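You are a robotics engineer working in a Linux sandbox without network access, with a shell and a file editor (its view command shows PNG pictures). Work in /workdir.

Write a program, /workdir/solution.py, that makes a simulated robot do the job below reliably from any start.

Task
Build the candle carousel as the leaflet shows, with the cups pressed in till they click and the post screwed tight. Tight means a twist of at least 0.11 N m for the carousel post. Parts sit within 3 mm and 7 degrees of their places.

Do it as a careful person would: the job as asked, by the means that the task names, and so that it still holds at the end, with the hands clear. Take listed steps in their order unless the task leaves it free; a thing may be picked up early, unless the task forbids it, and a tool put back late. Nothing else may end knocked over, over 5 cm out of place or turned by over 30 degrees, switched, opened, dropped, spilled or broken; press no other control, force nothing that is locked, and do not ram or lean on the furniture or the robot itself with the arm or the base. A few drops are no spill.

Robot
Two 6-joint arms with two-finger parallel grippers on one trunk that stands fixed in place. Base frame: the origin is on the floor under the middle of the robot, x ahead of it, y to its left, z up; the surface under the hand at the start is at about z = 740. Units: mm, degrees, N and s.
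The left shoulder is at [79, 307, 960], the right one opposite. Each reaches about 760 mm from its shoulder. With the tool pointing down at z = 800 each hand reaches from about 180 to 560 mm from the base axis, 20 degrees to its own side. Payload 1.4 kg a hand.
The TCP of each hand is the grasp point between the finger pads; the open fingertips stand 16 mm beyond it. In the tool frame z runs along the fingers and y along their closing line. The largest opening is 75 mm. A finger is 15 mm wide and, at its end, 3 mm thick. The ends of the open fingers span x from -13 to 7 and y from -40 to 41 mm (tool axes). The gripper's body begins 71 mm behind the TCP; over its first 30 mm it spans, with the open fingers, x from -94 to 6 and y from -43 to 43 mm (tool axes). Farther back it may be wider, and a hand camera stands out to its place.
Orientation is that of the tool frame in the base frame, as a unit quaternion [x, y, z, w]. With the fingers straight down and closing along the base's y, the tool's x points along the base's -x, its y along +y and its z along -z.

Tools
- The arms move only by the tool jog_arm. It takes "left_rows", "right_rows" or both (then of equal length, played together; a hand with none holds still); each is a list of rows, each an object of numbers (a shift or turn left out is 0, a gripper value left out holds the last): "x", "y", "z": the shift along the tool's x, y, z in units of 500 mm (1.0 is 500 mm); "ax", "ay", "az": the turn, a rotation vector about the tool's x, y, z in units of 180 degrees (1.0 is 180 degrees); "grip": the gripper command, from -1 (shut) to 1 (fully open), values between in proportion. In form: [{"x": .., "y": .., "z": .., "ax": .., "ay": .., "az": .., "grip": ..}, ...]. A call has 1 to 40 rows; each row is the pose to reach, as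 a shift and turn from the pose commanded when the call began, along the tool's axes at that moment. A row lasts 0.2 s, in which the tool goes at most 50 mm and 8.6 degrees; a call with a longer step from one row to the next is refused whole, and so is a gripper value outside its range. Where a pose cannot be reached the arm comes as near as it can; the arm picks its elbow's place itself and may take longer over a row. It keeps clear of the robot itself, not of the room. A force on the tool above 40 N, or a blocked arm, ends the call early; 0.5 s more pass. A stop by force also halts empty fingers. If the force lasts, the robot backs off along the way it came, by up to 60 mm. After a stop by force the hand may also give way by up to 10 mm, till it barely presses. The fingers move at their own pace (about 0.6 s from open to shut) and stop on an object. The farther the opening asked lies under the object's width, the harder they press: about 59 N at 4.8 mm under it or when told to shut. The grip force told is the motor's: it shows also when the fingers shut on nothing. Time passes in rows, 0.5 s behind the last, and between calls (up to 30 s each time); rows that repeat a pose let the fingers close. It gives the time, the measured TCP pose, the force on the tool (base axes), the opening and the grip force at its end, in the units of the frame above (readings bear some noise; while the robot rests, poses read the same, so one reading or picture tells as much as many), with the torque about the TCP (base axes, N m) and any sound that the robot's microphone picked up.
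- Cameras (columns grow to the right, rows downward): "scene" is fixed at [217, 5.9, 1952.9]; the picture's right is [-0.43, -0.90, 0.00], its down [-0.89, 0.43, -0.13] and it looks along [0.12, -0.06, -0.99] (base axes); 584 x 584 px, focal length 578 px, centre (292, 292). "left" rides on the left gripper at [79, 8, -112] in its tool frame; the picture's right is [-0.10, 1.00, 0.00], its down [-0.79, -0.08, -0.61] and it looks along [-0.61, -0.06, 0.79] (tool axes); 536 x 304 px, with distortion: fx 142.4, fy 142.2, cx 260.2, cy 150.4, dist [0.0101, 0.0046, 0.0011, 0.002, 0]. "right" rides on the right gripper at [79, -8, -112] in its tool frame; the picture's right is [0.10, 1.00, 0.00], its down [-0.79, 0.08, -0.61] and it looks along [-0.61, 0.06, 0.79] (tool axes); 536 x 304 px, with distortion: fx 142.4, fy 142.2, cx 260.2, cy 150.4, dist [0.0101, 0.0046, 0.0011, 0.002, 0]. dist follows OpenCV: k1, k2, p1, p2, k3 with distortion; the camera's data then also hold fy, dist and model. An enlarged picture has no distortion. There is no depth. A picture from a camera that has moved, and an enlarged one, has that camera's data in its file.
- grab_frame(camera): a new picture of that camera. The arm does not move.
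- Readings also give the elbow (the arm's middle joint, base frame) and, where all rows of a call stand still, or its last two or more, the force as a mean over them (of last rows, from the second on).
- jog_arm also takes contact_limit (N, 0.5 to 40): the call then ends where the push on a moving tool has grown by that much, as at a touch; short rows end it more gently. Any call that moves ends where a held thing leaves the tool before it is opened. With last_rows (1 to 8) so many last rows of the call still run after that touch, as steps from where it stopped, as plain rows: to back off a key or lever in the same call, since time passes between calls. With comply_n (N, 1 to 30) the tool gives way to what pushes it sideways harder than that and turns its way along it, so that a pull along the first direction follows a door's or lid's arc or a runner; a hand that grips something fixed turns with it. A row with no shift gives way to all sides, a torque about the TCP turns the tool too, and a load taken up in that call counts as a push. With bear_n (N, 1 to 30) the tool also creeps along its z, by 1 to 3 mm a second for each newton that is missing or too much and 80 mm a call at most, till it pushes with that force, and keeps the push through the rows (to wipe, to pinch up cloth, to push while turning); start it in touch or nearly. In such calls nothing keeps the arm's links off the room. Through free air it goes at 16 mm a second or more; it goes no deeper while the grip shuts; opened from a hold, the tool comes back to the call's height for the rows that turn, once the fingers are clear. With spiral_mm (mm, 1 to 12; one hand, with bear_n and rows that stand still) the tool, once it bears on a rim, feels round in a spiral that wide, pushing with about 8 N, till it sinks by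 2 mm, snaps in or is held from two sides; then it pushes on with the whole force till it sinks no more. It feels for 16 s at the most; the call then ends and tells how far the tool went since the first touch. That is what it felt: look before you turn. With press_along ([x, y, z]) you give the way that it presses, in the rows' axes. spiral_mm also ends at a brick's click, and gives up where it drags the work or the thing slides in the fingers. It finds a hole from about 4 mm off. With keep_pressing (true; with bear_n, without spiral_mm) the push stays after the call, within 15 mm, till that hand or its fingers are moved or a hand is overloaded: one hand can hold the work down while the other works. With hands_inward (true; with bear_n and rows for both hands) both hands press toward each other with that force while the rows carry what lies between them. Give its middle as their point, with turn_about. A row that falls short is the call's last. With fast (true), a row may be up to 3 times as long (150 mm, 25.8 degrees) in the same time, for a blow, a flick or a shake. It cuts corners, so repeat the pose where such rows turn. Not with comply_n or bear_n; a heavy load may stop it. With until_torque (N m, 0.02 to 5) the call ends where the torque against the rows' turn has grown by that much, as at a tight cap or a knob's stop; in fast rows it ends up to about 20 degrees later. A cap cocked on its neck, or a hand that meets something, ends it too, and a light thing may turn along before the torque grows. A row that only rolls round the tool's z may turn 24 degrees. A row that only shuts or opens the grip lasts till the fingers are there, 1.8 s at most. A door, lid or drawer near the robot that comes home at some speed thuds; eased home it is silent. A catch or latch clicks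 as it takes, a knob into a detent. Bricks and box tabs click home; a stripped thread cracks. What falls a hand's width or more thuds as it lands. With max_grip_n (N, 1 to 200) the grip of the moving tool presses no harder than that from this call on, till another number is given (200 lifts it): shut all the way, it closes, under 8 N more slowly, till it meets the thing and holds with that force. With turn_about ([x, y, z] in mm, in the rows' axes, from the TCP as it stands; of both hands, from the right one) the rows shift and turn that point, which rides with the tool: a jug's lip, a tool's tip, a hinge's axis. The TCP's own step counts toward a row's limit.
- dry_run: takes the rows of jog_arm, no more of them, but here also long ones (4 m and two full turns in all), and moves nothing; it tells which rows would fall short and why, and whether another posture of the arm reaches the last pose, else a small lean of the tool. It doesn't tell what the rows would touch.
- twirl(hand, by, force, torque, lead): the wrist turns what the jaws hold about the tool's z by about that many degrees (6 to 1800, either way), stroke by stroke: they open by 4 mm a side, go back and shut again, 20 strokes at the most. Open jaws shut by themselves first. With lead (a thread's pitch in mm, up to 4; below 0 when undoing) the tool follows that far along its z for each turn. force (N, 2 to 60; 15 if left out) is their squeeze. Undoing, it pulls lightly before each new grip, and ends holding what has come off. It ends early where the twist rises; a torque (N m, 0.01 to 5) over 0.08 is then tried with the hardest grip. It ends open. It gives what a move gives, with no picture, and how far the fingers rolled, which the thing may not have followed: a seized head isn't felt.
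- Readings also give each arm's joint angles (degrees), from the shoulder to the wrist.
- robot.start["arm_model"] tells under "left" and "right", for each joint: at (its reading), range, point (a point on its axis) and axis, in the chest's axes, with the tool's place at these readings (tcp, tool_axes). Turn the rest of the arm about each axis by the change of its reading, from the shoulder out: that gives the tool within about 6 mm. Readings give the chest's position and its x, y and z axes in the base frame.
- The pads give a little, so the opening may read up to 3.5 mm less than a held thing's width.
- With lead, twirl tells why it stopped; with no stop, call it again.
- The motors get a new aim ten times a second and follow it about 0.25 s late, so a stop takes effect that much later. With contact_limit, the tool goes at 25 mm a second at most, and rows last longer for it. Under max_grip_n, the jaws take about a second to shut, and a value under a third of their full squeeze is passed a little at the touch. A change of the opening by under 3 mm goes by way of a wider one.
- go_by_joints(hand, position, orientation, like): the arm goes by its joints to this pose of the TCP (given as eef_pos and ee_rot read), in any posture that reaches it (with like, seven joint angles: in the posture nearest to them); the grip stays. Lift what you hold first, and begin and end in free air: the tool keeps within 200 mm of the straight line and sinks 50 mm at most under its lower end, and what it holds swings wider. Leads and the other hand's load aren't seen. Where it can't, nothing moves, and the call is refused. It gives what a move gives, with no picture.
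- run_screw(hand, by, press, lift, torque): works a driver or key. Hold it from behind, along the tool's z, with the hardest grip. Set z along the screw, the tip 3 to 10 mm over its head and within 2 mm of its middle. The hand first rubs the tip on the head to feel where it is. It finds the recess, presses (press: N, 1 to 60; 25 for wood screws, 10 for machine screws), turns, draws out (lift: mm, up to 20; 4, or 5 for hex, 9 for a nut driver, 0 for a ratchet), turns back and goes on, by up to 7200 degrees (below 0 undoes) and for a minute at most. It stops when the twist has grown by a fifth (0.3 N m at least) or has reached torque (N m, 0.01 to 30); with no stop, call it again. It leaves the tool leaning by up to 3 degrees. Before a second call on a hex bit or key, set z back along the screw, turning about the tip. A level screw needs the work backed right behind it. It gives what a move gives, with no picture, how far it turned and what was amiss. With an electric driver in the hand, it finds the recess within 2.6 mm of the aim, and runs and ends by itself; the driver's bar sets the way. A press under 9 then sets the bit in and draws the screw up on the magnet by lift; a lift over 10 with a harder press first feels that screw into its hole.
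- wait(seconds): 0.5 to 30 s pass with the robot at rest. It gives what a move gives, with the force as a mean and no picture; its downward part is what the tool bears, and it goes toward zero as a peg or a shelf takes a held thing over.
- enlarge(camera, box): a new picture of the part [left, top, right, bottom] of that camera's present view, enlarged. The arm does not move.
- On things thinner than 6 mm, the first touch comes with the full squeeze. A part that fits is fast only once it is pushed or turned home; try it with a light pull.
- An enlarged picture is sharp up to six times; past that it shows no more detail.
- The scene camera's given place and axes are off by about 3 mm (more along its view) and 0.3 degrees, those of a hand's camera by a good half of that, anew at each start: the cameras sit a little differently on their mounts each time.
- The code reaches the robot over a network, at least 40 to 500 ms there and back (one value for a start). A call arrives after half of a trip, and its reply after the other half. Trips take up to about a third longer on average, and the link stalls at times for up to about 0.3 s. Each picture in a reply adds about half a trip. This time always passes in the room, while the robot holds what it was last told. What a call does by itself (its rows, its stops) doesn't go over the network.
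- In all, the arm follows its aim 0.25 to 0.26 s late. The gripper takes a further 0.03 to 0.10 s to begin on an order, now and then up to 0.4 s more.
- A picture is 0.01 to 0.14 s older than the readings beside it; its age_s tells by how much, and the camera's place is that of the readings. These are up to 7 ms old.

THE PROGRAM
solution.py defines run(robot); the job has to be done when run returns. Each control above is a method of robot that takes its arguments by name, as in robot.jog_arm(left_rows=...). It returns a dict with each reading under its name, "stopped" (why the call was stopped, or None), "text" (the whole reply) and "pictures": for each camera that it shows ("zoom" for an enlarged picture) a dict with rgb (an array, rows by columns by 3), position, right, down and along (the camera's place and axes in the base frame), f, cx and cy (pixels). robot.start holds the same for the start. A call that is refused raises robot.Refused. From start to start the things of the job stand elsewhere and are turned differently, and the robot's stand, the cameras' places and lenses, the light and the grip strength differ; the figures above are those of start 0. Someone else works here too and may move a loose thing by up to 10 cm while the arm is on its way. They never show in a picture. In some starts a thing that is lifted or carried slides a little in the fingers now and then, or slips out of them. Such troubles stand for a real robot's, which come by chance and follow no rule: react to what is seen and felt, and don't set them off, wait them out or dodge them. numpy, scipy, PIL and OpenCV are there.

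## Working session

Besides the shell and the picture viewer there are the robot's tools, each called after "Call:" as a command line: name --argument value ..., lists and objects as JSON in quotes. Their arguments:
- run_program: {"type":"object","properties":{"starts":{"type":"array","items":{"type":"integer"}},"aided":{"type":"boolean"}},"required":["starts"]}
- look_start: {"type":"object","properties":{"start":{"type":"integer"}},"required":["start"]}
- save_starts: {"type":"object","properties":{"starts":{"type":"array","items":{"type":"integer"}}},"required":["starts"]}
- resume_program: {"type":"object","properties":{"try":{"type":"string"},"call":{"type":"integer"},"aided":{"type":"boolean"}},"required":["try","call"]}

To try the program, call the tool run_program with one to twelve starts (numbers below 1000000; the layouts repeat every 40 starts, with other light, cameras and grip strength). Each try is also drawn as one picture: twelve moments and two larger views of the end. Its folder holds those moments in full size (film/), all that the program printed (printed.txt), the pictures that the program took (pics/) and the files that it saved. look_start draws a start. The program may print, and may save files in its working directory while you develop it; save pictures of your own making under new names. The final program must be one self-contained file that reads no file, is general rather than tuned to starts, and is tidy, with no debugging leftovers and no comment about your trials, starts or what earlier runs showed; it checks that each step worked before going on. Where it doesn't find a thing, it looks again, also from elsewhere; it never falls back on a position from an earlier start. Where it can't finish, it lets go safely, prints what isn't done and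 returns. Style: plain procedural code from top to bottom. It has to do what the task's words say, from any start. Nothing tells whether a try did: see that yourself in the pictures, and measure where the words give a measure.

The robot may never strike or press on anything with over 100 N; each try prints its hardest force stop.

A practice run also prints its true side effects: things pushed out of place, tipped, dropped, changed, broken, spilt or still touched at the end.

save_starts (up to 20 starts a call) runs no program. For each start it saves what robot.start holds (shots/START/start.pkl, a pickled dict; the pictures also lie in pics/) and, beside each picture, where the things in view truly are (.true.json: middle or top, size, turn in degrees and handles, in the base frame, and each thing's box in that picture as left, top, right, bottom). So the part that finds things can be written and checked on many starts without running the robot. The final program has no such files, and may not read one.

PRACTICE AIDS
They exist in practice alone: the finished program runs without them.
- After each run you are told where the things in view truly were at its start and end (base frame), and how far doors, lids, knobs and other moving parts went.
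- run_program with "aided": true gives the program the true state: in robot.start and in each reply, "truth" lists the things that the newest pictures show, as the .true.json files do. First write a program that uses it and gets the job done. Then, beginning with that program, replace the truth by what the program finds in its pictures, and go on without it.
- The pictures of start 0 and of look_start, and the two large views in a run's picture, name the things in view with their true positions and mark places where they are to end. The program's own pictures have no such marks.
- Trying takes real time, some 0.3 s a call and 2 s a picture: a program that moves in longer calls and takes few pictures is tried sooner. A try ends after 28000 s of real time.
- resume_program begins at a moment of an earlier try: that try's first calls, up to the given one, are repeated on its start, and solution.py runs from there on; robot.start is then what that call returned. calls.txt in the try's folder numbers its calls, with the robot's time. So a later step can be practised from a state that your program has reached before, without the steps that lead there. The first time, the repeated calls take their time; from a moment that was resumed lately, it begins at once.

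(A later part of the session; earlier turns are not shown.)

```bash
cd /workdir && cat src/4_arm.py
```

```text
# ---------------------------------------------------------------- moving an arm

FRICTION = np.array([0.13, 0.25, 0.2, 0.2, 0.17, 0.2])      # how far each joint stays behind its command
STIFFNESS = np.array([80.0, 80, 80, 11, 10, 10])            # N m per radian
ARM_FLEX = 0.2                                              # mm per N that the readings do not show
FULL_OPENING = 75.0


def call(control, **arguments):
    state["reading"] = getattr(state["robot"], control)(**arguments)
    state["clicked"] |= any(sound in state["reading"]["text"].partition("heard:")[2] for sound in ("snap", "click"))
    return state["reading"]


def joints_of(hand):
    return np.delete(state["reading"][hand + "_joint angles"], 2) + state[hand]["offsets"]


def tool_of(hand):
    return tool_at(hand, joints_of(hand))


def opening_of(hand):
    return state["reading"][hand + "_grip_width"]


def row_of(pose):
    step = as_step(pose)
    return dict(zip(("x", "y", "z", "ax", "ay", "az"), map(float, np.r_[step[:3] / 500, step[3:] / 180])))


def subdivide(hand, path, millimetres, degrees):
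    """Cut a path of joint angles into steps in which the tool goes no farther than this."""
    fine = [np.asarray(path[0])]
    for start, end in zip(path, path[1:]):
        tools = tool_at(hand, np.linspace(start, end, 9))
        steps = inv(tools[:-1]) @ tools[1:]
        angles = Rotation.from_matrix(steps[:, :3, :3]).magnitude()
        count = 8 * max(norm(steps[:, :3, 3], axis=1).max() / millimetres, np.degrees(angles.max()) / degrees)
        fine += list(np.linspace(start, end, int(count) + 2)[1:])
    return np.array(fine)


def give(hand, joints, force):
    """How far the soft joints must be sent beyond a posture, to press straight down with the fingertips."""
    nudged = tool_at(hand, joints[..., None, :] + np.vstack([np.zeros(6), np.eye(6) * 0.01]))
    heights = put(nudged, [(0, 0, 10)])[..., 0, 2] / 1000
    return np.degrees(force * (heights[..., :1] - heights[..., 1:]) / np.radians(0.01) / STIFFNESS)


def aim_of(hand):
    """The posture that the next move starts from: in free air the measured one, in touch the one last aimed at."""
    return joints_of(hand) if state[hand]["force"] is None else state[hand]["aim"]


def follow(hand, path, pace=35.0, force=None, **options):
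    """Drive through these joint angles, making up for the joints' friction; in touch, press down with a force."""
    arm = state[hand]
    path = subdivide(hand, [aim_of(hand), *path], pace, min(6.5, pace))
    pushes = give(hand, path, force or 0.0)
    ramp = int(np.ceil(abs((force or 0.0) - (arm["force"] or 0.0)) / 2))
    pushes = np.vstack([np.linspace(arm["push"], pushes[0], ramp + 1), pushes[1:]])
    path = np.vstack([np.tile(path[0], (ramp, 1)), path])
    for first in range(0, len(path) - 1, 36):
        origin = inv(tool_at(hand, path[first] - arm["offsets"] + arm["slack"] + arm["push"]))
        rows = []
        for k in range(first + 1, min(first + 37, len(path))):
            slack = np.clip(arm["slack"] + 3 * (path[k] - path[k - 1]), -FRICTION, FRICTION)
            rows.append(row_of(origin @ tool_at(hand, path[k] - arm["offsets"] + slack + pushes[k])))
            arm.update(aim=path[k], slack=slack, push=pushes[k], force=force)
        if call("jog_arm", **{hand + "_rows": rows + rows[-1:]}, **options)["stopped"]:
            arm.update(slack=np.zeros(6), push=np.zeros(6), force=None)
            return state["reading"]["stopped"]
    return None


def line_to(hand, goal):
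    """The joint angles along a straight move of the tool."""
    start = tool_at(hand, aim_of(hand))
    step = as_step(inv(start) @ goal)
    count = int(max(norm(step[:3]) / 8, norm(step[3:]) / 4)) + 1
    return joints_for(hand, np.array([start @ from_step(step * (k + 1) / count) for k in range(count)]))


def reachable(hand, joints):
    if not np.all(joint_room(hand, joints) > 0):
        raise Trouble(f"the work is out of the {hand} arm's reach")
    return joints


def drive(hand, path, pace, force=None):
    stopped = follow(hand, path, pace, force)
    if stopped:
        raise Trouble(f"the {hand} arm was stopped: {stopped}")


def move(hand, goal, pace=12.0, force=None):
    drive(hand, reachable(hand, line_to(hand, goal)), pace, force)


def settle(hand, goal, within, blocked=6.0):
    """Move straight, then correct by the readings; if the hand stays far behind, something is in its way."""
    for _ in range(3):
        move(hand, goal)
        miss = norm((tool_of(hand) - goal)[:3, 3] * [1, 1, 0.6])
        if miss > blocked:
            state[hand]["force"] = 0.0
            relax(hand)
            raise Trouble(f"something is in the way of the {hand} hand")
        if miss < within:
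            return


def relax(hand):
    """Take the push off the hand, leaving it where it has got to."""
    if state[hand]["force"] is not None:
        follow(hand, [joints_of(hand)], 12.0)


def set_fingers(hand, opening, squeeze=200):
    grip = float(np.clip(2 * opening / FULL_OPENING - 1, -1, 1))
    call("jog_arm", **{hand + "_rows": [dict(grip=grip)]}, max_grip_n=squeeze)
    return opening_of(hand)


# ---------------------------------------------------------------- keeping clear

SHELF_MARGIN = 12.0     # how far the arm's own control keeps from the front of the shelf that carries the arms
SHELF = MODELS["shelf"] = make_model(
    [(slab((-80, 160 + SHELF_MARGIN), (-430, 430), (812, 877)), "dark"), (lathe((45, 877), (45, 1500), count=12), "dark")]
    + [(lathe((58, 877), (58, 1015), count=12) + [60, y, 0], "dark") for y in (-300, 300)], step=30)
FOREARM_BALLS = np.array([(0, 0, 0, 48)] + [(x, 0, ELBOW_OFFSET, 42) for x in (20, 70, 120, 170, 210)], float)
WRIST_BALLS = np.array([(0, -22, 0, 44), (0, 22, 0, 44), (25, 0, 55, 46), (WRIST, 0, 55, 40), (WRIST, 0, 0, 40)]
                       + [(WRIST + x, y, 80, 22) for x, y, _ in ring(19, count=6)], float)
BODY_BALLS = np.array([(x, y, -80, 16) for x in (-72, -44, -16) for y in (-33, -11, 11, 33)]
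                      + [(x, y, z, 7.5) for x in (-88, -1) for y in np.linspace(-39, 39, 8) for z in (-64, -78)]
                      + [(-78, y, -100, 16) for y in (-10, 10)] + [(-44, 0, z, 33) for z in (-110, -138)], float)
CAMERA_BALLS = np.array([(x, 0, -122, 6) for x in range(-5, 70, 12)] + [(86, 0, -122, 11)], float)


def finger_balls(opening):
    """Balls (x, y, z, radius) that fill the fingers, in the tool frame."""
    balls = []
    for z in (14.8, 12.5, 10, 7, 4, 0, -4, -9, -15, -22, -30, -40, -50, -60):
        back = np.interp(z, (-57, -45, -12, 14, 16), (-90, -64, -30, -8, -6))
        inner, outer = np.interp(z, (-60, -12, 14), (2.3, 0.7, 0.25)), np.interp(z, (-60, -12, 15), (27, 7.4, 2.7))
        radius = (outer - inner) / 2
        for x in np.linspace(back + radius, 6.3 - radius, 2 + int((6.3 - back - 2 * radius) / max(4, 1.7 * radius))):
            balls += [(x, side * (opening / 2 + inner + radius), z, radius) for side in (-1, 1)]
    return np.array(balls)


def hand_balls(hand, opening):
    """The whole hand, thickened the more the farther from the fingertips."""
    balls = np.vstack([finger_balls(opening), BODY_BALLS, CAMERA_BALLS + [0, 8 * SIDE[hand], 0, 0]])
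    balls[:, 3] += np.interp(norm(balls[:, :3] - [0, 0, 14], axis=1), (0, 60, 160), (0, 1.8, 10))
    return balls


def part_balls(kind, in_hand):
    points = MODELS[kind]["point"]
    points = put(in_hand, points[np.unique(np.round(points / 5), axis=0, return_index=True)[1]])
    return np.c_[points, np.ones(len(points))]


def centres_of(frames, balls):
    """Where the balls' centres lie with each of the frames; the array runs over frames, axes and balls."""
    return (frames[..., :3, :].reshape(-1, 4) @ np.c_[balls[:, :3], np.ones(len(balls))].T).reshape(-1, 3, len(balls))


def arm_balls(hand, joints, carried):
    """Centres and radii of the balls that fill forearm, wrist and what the wrist carries."""
    _, fore, wrist, tool = links(hand, joints)
    groups = (fore, FOREARM_BALLS), (wrist, WRIST_BALLS), (tool, carried)
    return np.concatenate([centres_of(*group) for group in groups], 2), np.concatenate([balls[:, 3] for _, balls in groups])


def model_gaps(centres, radii, obstacles, far=25.0):
    """For each set of balls, its gap to the nearest of the obstacles (model, pose), as far as this matters."""
    gaps = np.full(len(centres), float(far))
    lows, highs = centres - (radii + far), centres + (radii + far)
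    set_low, set_high, ball_low, ball_high = lows.min(2), highs.max(2), lows.min(0).T, highs.max(0).T
    for model, pose in obstacles:
        for (corners, _), planes in zip(model["solids"], model["planes"]):
            corners = put(pose, corners)
            low, high = corners.min(0), corners.max(0)
            balls = np.flatnonzero(np.all((ball_high > low) & (ball_low < high), 1))
            if len(balls):
                sets = np.flatnonzero(np.all((set_high > low) & (set_low < high), 1))
                near = abs(centres[sets][:, :, balls] - (low + high)[:, None] / 2) - (high - low)[:, None] / 2
                row, ball = np.nonzero(near.max(1) < radii[balls] + far)
                row, ball, planes = sets[row], balls[ball], planes @ inv(pose)
                np.minimum.at(gaps, row, np.max(planes[:, :3] @ centres[row, :, ball].T + planes[:, 3:], 0) - radii[ball])
    return gaps


def placed(some_things):
    return [(MODELS[thing["kind"]], thing["pose"]) for thing in some_things]


def other_hand(hand):
    return HANDS[1 - HANDS.index(hand)]


def parked(hand):
    return joints_for(hand, shift(300, 390 * SIDE[hand], 1060) @ pointing(20 * SIDE[hand], 20))


def gaps_at(hand, joints, carried, around, other_joints=None, far=25.0):
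    """For each posture, the arm's gap to things, wall and robot, and its height over the table."""
    centres, radii = arm_balls(hand, joints, carried)
    heights = np.min(centres[:, Z] - radii, 1) - state["floor"]
    shelf = model_gaps(centres, radii, [(SHELF, np.eye(4))], far)
    gaps = np.min([model_gaps(centres, radii, placed(around), far), np.maximum(shelf, shelf / 5),
                   state["wall"] - np.max(centres[:, Y] + radii, 1)], 0)
    centres, radii = centres[:, :, radii > 14], radii[radii > 14]
    other = other_hand(hand)
    other_joints = parked(other) if other_joints is None else other_joints
    other_centres, other_radii = arm_balls(other, other_joints, hand_balls(other, FULL_OPENING))
    low, high = (centres - radii).min(2), (centres + radii).max(2)
    for centre, radius in zip(other_centres[0].T[other_radii > 14], other_radii[other_radii > 14] + 30):
        sets = np.flatnonzero(np.maximum(low - centre, centre - high).max(1) < radius + far)
        gaps[sets] = np.minimum(gaps[sets], np.min(norm(centres[sets] - centre[:, None], axis=1) - radii, 1) - radius)
    upper = links(hand, joints)[0]
    own = centres[:, :, len(FOREARM_BALLS):] - upper[:, :3, 3:]
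    own -= upper[:, :3, 2:3] * np.clip(np.sum(own * upper[:, :3, 2:3], 1, keepdims=True), 0, UPPER_ARM)
    gaps = np.minimum(gaps, np.min(norm(own, axis=1) - radii[len(FOREARM_BALLS):], 1) - 45)
    return np.c_[gaps, heights]


def carried_by(hand):
    arm = state[hand]
    load = [part_balls(rider["kind"], arm["in hand"] @ inv(arm["load"]["pose"]) @ rider["pose"])
            for rider in (with_riders(arm["load"]) if arm["load"] else [])]
    return np.vstack([hand_balls(hand, opening_of(hand))] + load)


def joint_room(hand, joints):
    """How many degrees a posture is from the nearest joint limit or the stretched elbow, as read and as it truly is."""
    arm = state[hand]
    both = np.array([joints - arm["offsets"], joints_for(hand, shift(*arm["root"]) @ tool_at(hand, joints))])
    room = np.minimum(both - JOINT_LOW, JOINT_HIGH - both).min(-1)
    return np.nan_to_num(np.minimum(room, 0.55 * (both[..., 2] - 27)).min(0), nan=-1.0)


def route(hand, goal):
    """A path of joint angles through free air to the goal posture; where none has wide gaps, narrower ones will do."""
    start, carried, around = joints_of(hand), carried_by(hand), apart_from(state[hand]["load"])
    ends, other_joints = np.array([start, goal]), joints_of(other_hand(hand))
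    end_tools, end_gaps = tool_at(hand, ends), gaps_at(hand, ends, carried, around, other_joints)

    def clear(joints, caution=1.0):
        """Close to an end that is tight itself, less is asked for."""
        away = np.maximum(norm(tool_at(hand, joints)[:, None, :3, 3] - end_tools[:, :3, 3], axis=2) - 12, 0)
        wanted = np.min(end_gaps - 1.5 / caution + caution * away[..., None] * [0.12, 0.4], 1)
        wanted = np.minimum(wanted, caution * np.array([16, 60]))
        return np.all(gaps_at(hand, joints, carried, around, other_joints, 17) >= wanted, 1)

    if clear(subdivide(hand, ends, 8, 3)).all():
        return [goal]
    sideways = shift(*np.vstack([np.zeros(3), ring(50, count=6)]).T)[:, None, None]
    rises = sideways @ shift(z=np.array([10.0, 30, 60, 110, 170, 240]))[:, None] @ end_tools
    backs = end_tools @ shift(z=-np.array([30.0, 70, 130]))[:, None]
    nodes = np.vstack([joints_for(hand, rises[0]).reshape(-1, 6), joints_for(hand, backs).reshape(-1, 6)])
    for count, scatter, caution in ((40, 10, 1), (120, 18, 1), (150, 14, 0.6), (300, 25, 0.35)):
        between = start + dice.uniform(-0.1, 1.1, (count, 1)) * (goal - start)
        nodes = np.vstack([nodes, between + dice.normal([0, -scatter, -scatter / 2, 0, 0, 0], scatter, (count, 6))])
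        nodes = np.vstack([nodes, joints_for(hand, rises[1:]).reshape(-1, 6)]) if count == 120 else nodes
        points = nodes[joint_room(hand, nodes) > 2]
        points = np.vstack([ends, points[clear(points, caution)] if len(points) else points])
        lengths = norm((points[:, None] - points) * [1, 1, 0.8, 0.5, 0.5, 0.4], axis=2) + 5
        lengths += lengths ** 2 / (200 * caution ** 2) * (count > 40)
        checked = set()
        while len(checked) < 2 * count:
            before = dijkstra(lengths, indices=0, return_predecessors=True)[1]
            if before[1] < 0:
                break
            chain = [1]
            while chain[0] != 0:
                chain.insert(0, before[chain[0]])
            for edge in zip(chain, chain[1:]):
                if edge not in checked:
                    checked.add(edge)
                    if not clear(subdivide(hand, points[list(edge)], 8, 3), caution).all():
                        lengths[edge] = lengths[edge[::-1]] = np.inf
                        break
            else:
                log('route', count, len(chain)) if count > 40 else 0  # DEV
                return list(points[chain[1:]])
    raise Trouble(f"no free way for the {hand} arm")


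def travel(hand, goal):
    """Take the arm through free air to the goal posture."""
    drive(hand, route(hand, reachable(hand, goal)), 35.0 if state[hand]["load"] is None else 25.0)


def park(hand):
    if norm(joints_of(hand) - parked(hand)) > 12:
        travel(hand, parked(hand))
```

```bash
cd /workdir && cat src/5_survey.py
```

```text
# ---------------------------------------------------------------- finding the things

def resting(height, pitch=0.0, roll=0.0):
    return shift(z=TABLE + height) @ turn(Y, pitch) @ turn(X, roll)


ALL_ROUND = np.arange(0.0, 360, 12)
# How each kind can lie on the table, the likeliest way first, and the turns that look different.
RESTING = {
    "base": [(resting(BASE_HEIGHT), np.arange(0.0, 90, 7.5))],
    "full rack": [(resting(0), np.arange(0.0, 360, 6))],
    "candle rack": [(resting(0), np.arange(0.0, 360, 6))],
    "vane rack": [(resting(0), np.arange(0.0, 180, 4))],
    "hub": [(resting(17), np.arange(0.0, 60, 7.5)), (resting(26.4, 143), ALL_ROUND[::2])],
    "cup": [(resting(12), [0]), (resting(16, 180), [0]), (resting(13.3, 45.5), ALL_ROUND[::2]),
            (resting(16.1, 116), ALL_ROUND[::2])],
    "candle": [(resting(6.5, 90), ALL_ROUND), (resting(0), [0])],
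    "post": [(resting(10, 90), np.arange(0.0, 360, 6)), (resting(0), [0])],
    "vane": [(resting(*way), ALL_ROUND) for way in ((6.2, -4.2, -76.9), (7, -8.3, 90), (18.5, 6.7, 144.5), (26, 0, 0),
                                                    (11.5, 11, 10), (12, -20, -35), (22, 15, -70), (7, -8.3, -90))],
}
# The colour that gives each kind away, its height, its least area, how far it may lie from the middle,
# and how well the model must fit for a find.
CLUES = {"base": ("brown", 20, 7000, 45, 0.5), "hub": ("brown", 20, 1500, 25, 0.55), "cup": ("brass", 15, 150, 18, 0.55),
         "candle": ("red", 8, 150, 25, 0.68), "post": ("wood", 10, 1000, 50, 0.68), "vane": ("steel", 15, 130, 32, 0.7),
         **dict.fromkeys(("full rack", "candle rack", "vane rack"), ("wood", 25, 2500, 90, 0.55))}
TOPS = {"base": 0, "hub": 0, "vane rack": 25.6, "candle rack": 27.6}     # what a part may have fallen onto
GOOD_FIT = 0.5      # enough where a thing is expected


def corners_of(thing):
    return put(thing["pose"], MODELS[thing["kind"]]["corners"])


def resting_ways(kind, picture, place, around, reach):
    """How a thing that shows near a place may lie: only vanes and what has fallen lie in more than one way."""
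    if kind not in state["fallen"]:
        return RESTING[kind] if kind == "vane" else RESTING[kind][:1]
    levels = [TABLE]
    for thing in around:
        if thing["kind"] in TOPS:
            level = thing["pose"][2, 3] + TOPS[thing["kind"]]
            spot = on_level(picture, project(picture, [place])[0], level)
            levels += [level] if model_gaps(spot[None, :, None], np.zeros(1), placed([thing]), reach)[0] < reach else []
    return [(shift(z=level - TABLE) @ rest, yaws) for level in levels for rest, yaws in RESTING[kind]]


def mistaken(kind, pose, picture, around):
    """Whether a find is only another part of its kind that sits in its rack or in the carousel."""
    middle = put(pose, [MODELS[kind]["middle"]])
    pixel, slack = tuple(project(picture, middle)[0]), 10 / pixel_size(picture, middle[0])
    outlines = [cv2.convexHull(project(picture, corners_of(thing)).astype(np.float32))
                for thing in around if thing["kind"] == kind and thing["on"]]
    return any(cv2.pointPolygonTest(outline, pixel, True) > -slack for outline in outlines)


def shows_bore(pose, picture):
    """Whether what passes for the flat end of a cup's peg is darker than the flange round it, and so is the bore."""
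    def lightness(*profile):
        pixels = project(picture, put(pose, lathe(*profile)))[None].astype(np.float32) - 0.5
        return cv2.remap(picture["lab"][..., 0], pixels, None, cv2.INTER_LINEAR)

    eye = put(inv(pose), [picture["eye"][:3, 3]])[0]
    end, flange = lightness((2, -12), (4, -12), (5.2, -12), (6.2, -12)), lightness((14, -3), (16, -3))
    return eye[Z] < -0.65 * norm(eye) and np.percentile(end, 10) < 0.87 * np.median(flange)


def look_alikes(kind, pose, quality, turns):
    """What else a fair fit may be: a disc turned otherwise, a rod slid along, the candles' rack slid or turned round."""
    if kind in ("base", "hub") and tilt_of(pose) < 15 and 0.3 < quality < 0.85:
        return pose @ turns
    if kind in ("post", "candle") and tilt_of(pose) > 50 and 0.2 < quality < 0.85:
        return pose @ shift(z=MODELS[kind]["radius"] * np.linspace(-1.2, 1.2, 17))
    if kind == "full rack" and 0.2 < quality:
        return [pose @ turn(Z, flip) @ shift(x) for flip, x in zip(*grid((0, 180), np.arange(-120, 121, 20)))]
    return []


def recognise(kind, picture, place, around, reach=None, ways=None):
    """The pose and quality of the best fitting thing of this kind near a place."""
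    model, best = MODELS[kind], (None, 0.0)
    for rank, (rest, yaws) in enumerate(ways or resting_ways(kind, picture, place, around, 20)):
        turns = turn(Z, np.array(yaws, float))
        middles = put(turns @ rest, [model["middle"]])[:, 0]
        poses = shift(*(on_level(picture, project(picture, [place])[0], middles[0, 2]) - middles).T) @ turns @ rest
        loose = (3, 1.5, 1.5) if tilt_of(rest) < 1 and kind != "base" else (8, 6, 6)
        spread, search = (15, 15, *loose, 15), 2.5 + model["radius"] / 12
        for guess in match(model, poses, picture, reach or CLUES[kind][3], around)[:2]:
            pose, quality = fit(model, guess, picture, spread, search, around)
            if len(alike := look_alikes(kind, pose, quality, turns)):
                pose, quality = best_fit(model, alike, picture, spread, search / (1 + (kind in ("base", "hub"))), around)
            if kind == "cup" and shows_bore(pose, picture):
                flipped = fit(model, pose @ turn(X, 180), picture, spread, search, around)
                pose, quality = flipped if flipped[1] > quality - 0.25 else (pose, quality)
            if quality - 0.05 * (rank > 0) > best[1] and not mistaken(kind, pose, picture, around):
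                best = pose, quality - 0.05 * (rank > 0)
        if best[1] > 0.85:
            break
    return best


def doubt(kind, pose, picture):
    """How much less a find counts that shows only in part, lies within another thing, or was looked for in vain."""
    middle = put(pose, [MODELS[kind]["middle"]])[0]
    share = visible_edges(MODELS[kind], pose, picture, things)[2]
    bulky = [thing for thing in things if thing["kind"] in (*TOPS, "leaflet")]
    within = model_gaps(middle[None, :, None], np.zeros(1), placed(bulky))[0] < -3
    log('doubt', kind, middle.round(), 'share %.2f' % share, within)  # DEV
    return lack(share, 0.55) + 0.3 * within + 0.15 * sum(norm(middle - place) < 40 for place in state["in vain"])


def collect(kind, count, pictures):
    """Add things of one kind that the pictures show, the best seen first, till there are this many."""
    colour, height, area, _, sure = CLUES[kind]
    clues = [(pixels, place, picture) for picture in pictures for pixels, place in patches(picture, colour, height, area)]
    found = []
    for _, place, picture in sorted(clues, key=lambda clue: -clue[0])[:40]:
        if all(norm(place - seen) > 22 or merit < 0.55 for merit, _, seen in found):
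            pose, quality = recognise(kind, picture, place, things)
            quality -= doubt(kind, pose, picture) if quality > sure else 0
            if quality > sure:
                found.append((quality - 0.25 * pixel_size(picture, place), pose, place))
    model = MODELS[kind]
    for _, pose, _ in sorted(found, key=lambda entry: -entry[0]):
        middle = put(pose, [model["middle"]])[0]
        apart = all(norm(middle - middle_of(thing)) > 25 for thing in all_of(kind))
        if apart and len(all_of(kind)) < count:
            add_thing(kind, pose)
    return len(all_of(kind)) == count


def screened(thing, eyes):
    """For each of the eyes, the share of a thing that the robot or other things hide."""
    points = MODELS[thing["kind"]]["point"]
    points = put(thing["pose"], points[np.linspace(0, len(points) - 1, 11).astype(int)])
    near = [other for other in apart_from(thing) if norm((middle_of(other) - middle_of(thing))[:2]) < 220]
    return np.mean(np.any([behind(planes @ inv(pose), eyes[:, None], points, 3.0)
                           for model, pose in placed(near) + [(SHELF, np.eye(4))] for planes in model["planes"]], 0), 1)


def viewpoint(hand, point, distance, unlike=(), slant=0.0, thing=None):
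    """The cost and posture for seeing a point from above at this slant, and otherwise than from the given postures."""
    bearing = np.degrees(np.arctan2(*(point - arm_root(hand)[:3, 3])[1::-1]))
    swing, tilt, off_axis, farther = grid(np.arange(-90, 91, 22.5), np.arange(-40, 69, 6), (10, 17, 24),
                                          (1, 1.1, 1.25, 1.45, 1.7, 2.2, 3))
    tools = pointing(bearing + swing, tilt)
    sight = (tools @ turn(Y, -off_axis))[:, :3, 2]
    eyes = point - sight * (distance * farther)[:, None]
    tools[:, :3, 3] = eyes - put(tools, [state[hand]["mount"][:3, 3]])[:, 0]
    joints = joints_for(hand, tools)
    angle = np.degrees(np.arccos(-sight[:, 2]))
    cost = abs(angle - slant) + lack(50, angle) ** 2 / 4 + 50 * (farther - 1) + 0.15 * abs(swing) + 0.2 * off_axis
    for posture in unlike:
        cost += 80 * np.exp(-(norm(joints - posture, axis=1) / 70) ** 2)
    calibrated = any(side == hand for side, _, _ in state["sightings"])
    usable, best = np.flatnonzero(joint_room(hand, joints) > (4 if calibrated else 10)), (np.inf, np.full(6, np.nan))
    for some in np.array_split(usable[np.argsort(cost[usable])], 1 + len(usable) // 100):
        if len(some) and cost[some[0]] < best[0]:
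            gaps = gaps_at(hand, joints[some], carried_by(hand), apart_from(state[hand]["load"]))
            total = np.where(np.all(gaps > [20, 60 if state["floor"] == TABLE else 0], 1), cost[some], np.inf)
            total += 150 * screened(thing, eyes[some]) if thing else 0
            best = (total.min(), joints[some[total.argmin()]]) if total.min() < best[0] else best
    return best


def go_to(hand, joints):
    park(other_hand(hand))
    travel(hand, joints)
    return joints


def look_at(hand, point, distance, unlike=()):
    return go_to(hand, viewpoint(hand, point, distance, unlike)[1])


def table_pictures(round_number):
    """Pictures that cover the table; each round looks from other places."""
    pictures = []
    for hand in HANDS:
        for x in (230, 400, 570):
            spot = np.array([x, 280 * SIDE[hand], TABLE]) + (dice.uniform(-70, 70, 3) * [1, 1.5, 0] if round_number else 0)
            seen = state.setdefault(("seen from", hand, x), [])
            seen.append(look_at(hand, spot, 340, seen[-2:]))
            pictures += [snap(hand, spot + slab((-110, 160), ys, [0])) for ys in ((-400, 30), (-30, 400))]
    return pictures


def map_table(pictures):
    """Find the table's edges, the wall beside it and the leaflet on it, from where the table's colour shows."""
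    xs, ys = np.arange(60.0, 1040, 4), np.arange(-900.0, 800, 4)
    cells = np.column_stack(grid(xs, ys, [TABLE]))
    blue = np.zeros((len(xs), len(ys)), np.float32)
    for picture in pictures:
        pixels = project(picture, cells).reshape(len(xs), len(ys), 2).astype(np.float32)
        blue = np.maximum(blue, cv2.remap(picture["shares"]["table"] * (1 - picture["hidden"]), pixels, None,
                                          cv2.INTER_LINEAR))
    across, along = ys[(blue > 0.6).sum(0) > 35], xs[(blue > 0.6).sum(1) > 50]
    state["table"] = np.array([[min(along.min(), 170), across.min()], [along.max() + 100, across.max()]])
    state["table seen"] = np.array([[along.min(), across.min()], [along.max(), across.max()]])
    state["wall"] = across.max() + 100
    foot = np.ones((21, 121), np.float32)
    foot[10:, 8:-8] = -1
    best = []
    for yaw in np.arange(-12.0, 13, 2):
        canvas = cv2.warpAffine(np.pad(foot, ((15, 15), (0, 0))), cv2.getRotationMatrix2D((60, 25), yaw, 1), (121, 51))
        _, score, _, (column, row) = cv2.minMaxLoc(cv2.matchTemplate(blue - 0.5, canvas, cv2.TM_CCORR)[100:])
        best.append((score, xs[100 + row + 25] - 6, ys[column + 60], yaw))
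    _, x, y, yaw = max(best)
    add_thing("leaflet", shift(x, y, TABLE) @ turn(Z, yaw))


def find_all(wanted, pictures):
    """Collect the wanted numbers of things; while some are missing, look again from elsewhere."""
    for round_number in range(1, 5):
        if all([len(all_of(kind)) == count or collect(kind, count, pictures) for kind, count in wanted.items()]):
            return True
        if round_number < 4:
            pictures += table_pictures(round_number)
            pictures += [snap("scene", slab((x, x + 330), (y, y + 330), [TABLE])) for x in (150, 450)
                         for y in (-690, -380, -70, 240)] if round_number == 2 else []
    return False


# ---------------------------------------------------------------- calibration

SAG = np.array([-2.0, 0, -3])       # how far the arm hangs off its readings under its own weight


def set_up(robot):
    state.clear()
    things.clear()
    state.update(robot=robot, reading=robot.start, wall=560.0, sightings=[], fallen=set(),
                 clicked=False, table=np.array([[90.0, -850], [1000, 700]]))
    state.update({"carried for": [], "hub turns": 0, "in vain": [], "step": None, "part": None,
                  "last trouble": "not all parts were found"})
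    for hand in HANDS:
        arm = state[hand] = dict(offsets=np.zeros(6), root=np.zeros(3), slack=np.zeros(6), push=np.zeros(6), force=None,
                                 load=None, top=None, barred=[])
        arm["mount"] = arm["told mount"] = inv(tool_of(hand)) @ camera_pose(robot.start["pictures"][hand])


def calibrate_camera(hand):
    """Find where the camera really sits on the hand, from how it sees the fingertips."""
    picture = snap(hand, put(tool_of(hand), slab((-30, 6), (-48, 48), (-20, 16))))
    picture["screens"] = []
    model = make_model(finger_solids(opening_of(hand))[:2], step=0.8)
    guesses = picture["tool"] @ shift(*grid((-2.5, 2.5), (-2.5, 2.5), [0]))
    pose, quality = best_fit(model, guesses, picture, (3, 3, 3, 0.02, 0.02, 0.02), 4, prior=picture["tool"])
    if quality > 0.4:
        state[hand]["mount"] = inv(pose) @ picture["eye"]
    return quality > 0.4


def oddness(hand, offsets, root):
    """How unlikely an arm's errors are: mainly the wrist is off, and straight ahead the TCP is read nearly right."""
    ahead = np.array([0, 20, 70, 90, 90, 0])
    error = root + (tool_at(hand, ahead + offsets) - tool_at(hand, ahead))[:3, 3]
    return np.r_[offsets / [0.7, 0.4, 0.8, 3.5, 2.5, 3], (error - SAG) / 2.5]


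def solve_offsets(base):
    """Choose the offsets of the arms' joints and roots so that all sightings agree on a base that lies level.

    Someone may have moved the base between two sightings; that is assumed if it explains them far better.
    """
    hands, joints, seen = map(np.array, zip(*state["sightings"]))

    def sighted(values):
        tools = np.empty_like(seen)
        for hand, own in zip(HANDS, values[:18].reshape(2, 9)):
            tools[hands == hand] = shift(*own[6:] - state[hand]["root"]) @ tool_at(hand, joints[hands == hand] + own[:6])
        return tools @ seen

    def bases(values):
        x, y, yaw = values[18:].reshape(2, 3).T
        return shift(x, y, TABLE + BASE_HEIGHT) @ turn(Z, yaw)

    def errors(values, unmoved):
        error = inv(bases(values))[(np.arange(len(seen)) >= unmoved).astype(int)] @ sighted(values)
        error = error @ turn(Z, -90 * np.round(yaw_of(error) / 90))
        steps = np.c_[error[:, :3, 3], Rotation.from_matrix(error[:, :3, :3]).as_rotvec(degrees=True)]
        return np.r_[3 * np.arcsinh(steps / [3, 3, 3, 1, 1, 1.3]).ravel(),
                     oddness("left", values[:6], values[6:9]), oddness("right", values[9:15], values[15:18])]

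    start = np.ravel([np.r_[state[hand]["offsets"], state[hand]["root"]] for hand in HANDS])
    solutions = []
    for unmoved in range(len(seen)):
        ends = sighted(start)[[0, unmoved]]
        solution = least_squares(errors, np.r_[start, np.c_[ends[:, :2, 3], yaw_of(ends)].ravel()], args=(unmoved,),
                                 ftol=1e-4)
        solutions.append((solution.cost + 25 * (unmoved > 0), solution.x))
    values = min(solutions, key=lambda entry: entry[0])[1]
    log('costs', np.array([cost for cost, _ in solutions]).round())  # DEV
    for hand, own in zip(HANDS, values[:18].reshape(2, 9)):
        state[hand].update(offsets=own[:6], root=own[6:])
    base["pose"] = bases(values)[1]


def calibrate_arm(hand, base, distances):
    """Look at the base from several sides and distances, and correct the joints' readings by it."""
    postures = [joints + state[hand]["offsets"] for side, joints, _ in state["sightings"] if side == hand]
    before, reach = len(postures), 20 if postures else 50
    sighted = 0
    for distance in distances * 2 + [340] * 2:
        postures.append(look_at(hand, base["pose"][:3, 3], max(distance, 3 * reach), postures))
        picture = snap(hand, corners_of(base), reach)
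        pose, quality = recognise("base", picture, middle_of(base), others(base), reach + 25)
        if quality > 0.7:
            pose, quality = fit(MODELS["base"], pose, picture, (30, 30, 30, 10, 10, 10), 2, others(base))
            state["sightings"].append((hand, picture["joints"], inv(picture["tool"]) @ pose))
            solve_offsets(base)
            sighted, reach = sighted + 1, 15
        else:
            reach = 40 if look_for(base, 130, True) else 110
        if sighted == len(distances):
            return
    if before + sighted < 2:
        raise Trouble(f"the {hand} camera does not see the base well enough")


def survey():
    """Calibrate both arms and find everything on the table."""
    things.clear()
    state["floor"] = TABLE + 232
    for hand in HANDS:
        follow(hand, [joints_of(hand) - [0, 10, 0, 0, 0, 0]])
    for hand in HANDS:
        park(hand)
    for hand in HANDS:
        set_fingers(hand, FULL_OPENING)
        for x in (400, 300, 500):
            look_at(hand, np.array([x, 100 * SIDE[hand], TABLE]), 400)
            if calibrate_camera(hand):
                break
        else:
            raise Trouble(f"the {hand} camera does not see the fingers")
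    if not find_all({"base": 1}, [snap("right", slab((280, 680), (-300, 200), [TABLE]))]):
        raise Trouble("the base was not found")
    base = all_of("base")[0]
    base["done"] = True
    for hand, distances in (("right", [340, 340, 400]), ("left", [340, 340, 400, 340]), ("right", [340])):
        calibrate_arm(hand, base, distances)
    state["floor"] = TABLE + 212
    pictures = table_pictures(0)
    map_table(pictures)
    find_all({"full rack": 1, "vane rack": 1}, pictures)
    if not any(look_for(rack, 60, again) for rack in all_of("full rack") for again in (False, True, True)):
        raise Trouble("the rack with the candles was not found")
    find_all({"hub": 1, "cup": 4, "vane": 6}, pictures)
    rack = all_of("full rack")[0]
    rack["kind"] = "candle rack"
    for kind, seat in [("post", RACKED_POST)] + [("candle", seat) for seat in RACKED_CANDLES]:
        add_thing(kind, rack["pose"] @ seat, rack)
    state["floor"] = TABLE
    for hand in HANDS[::-1]:
        calibrate_arm(hand, base, [220, 220, 260])
```

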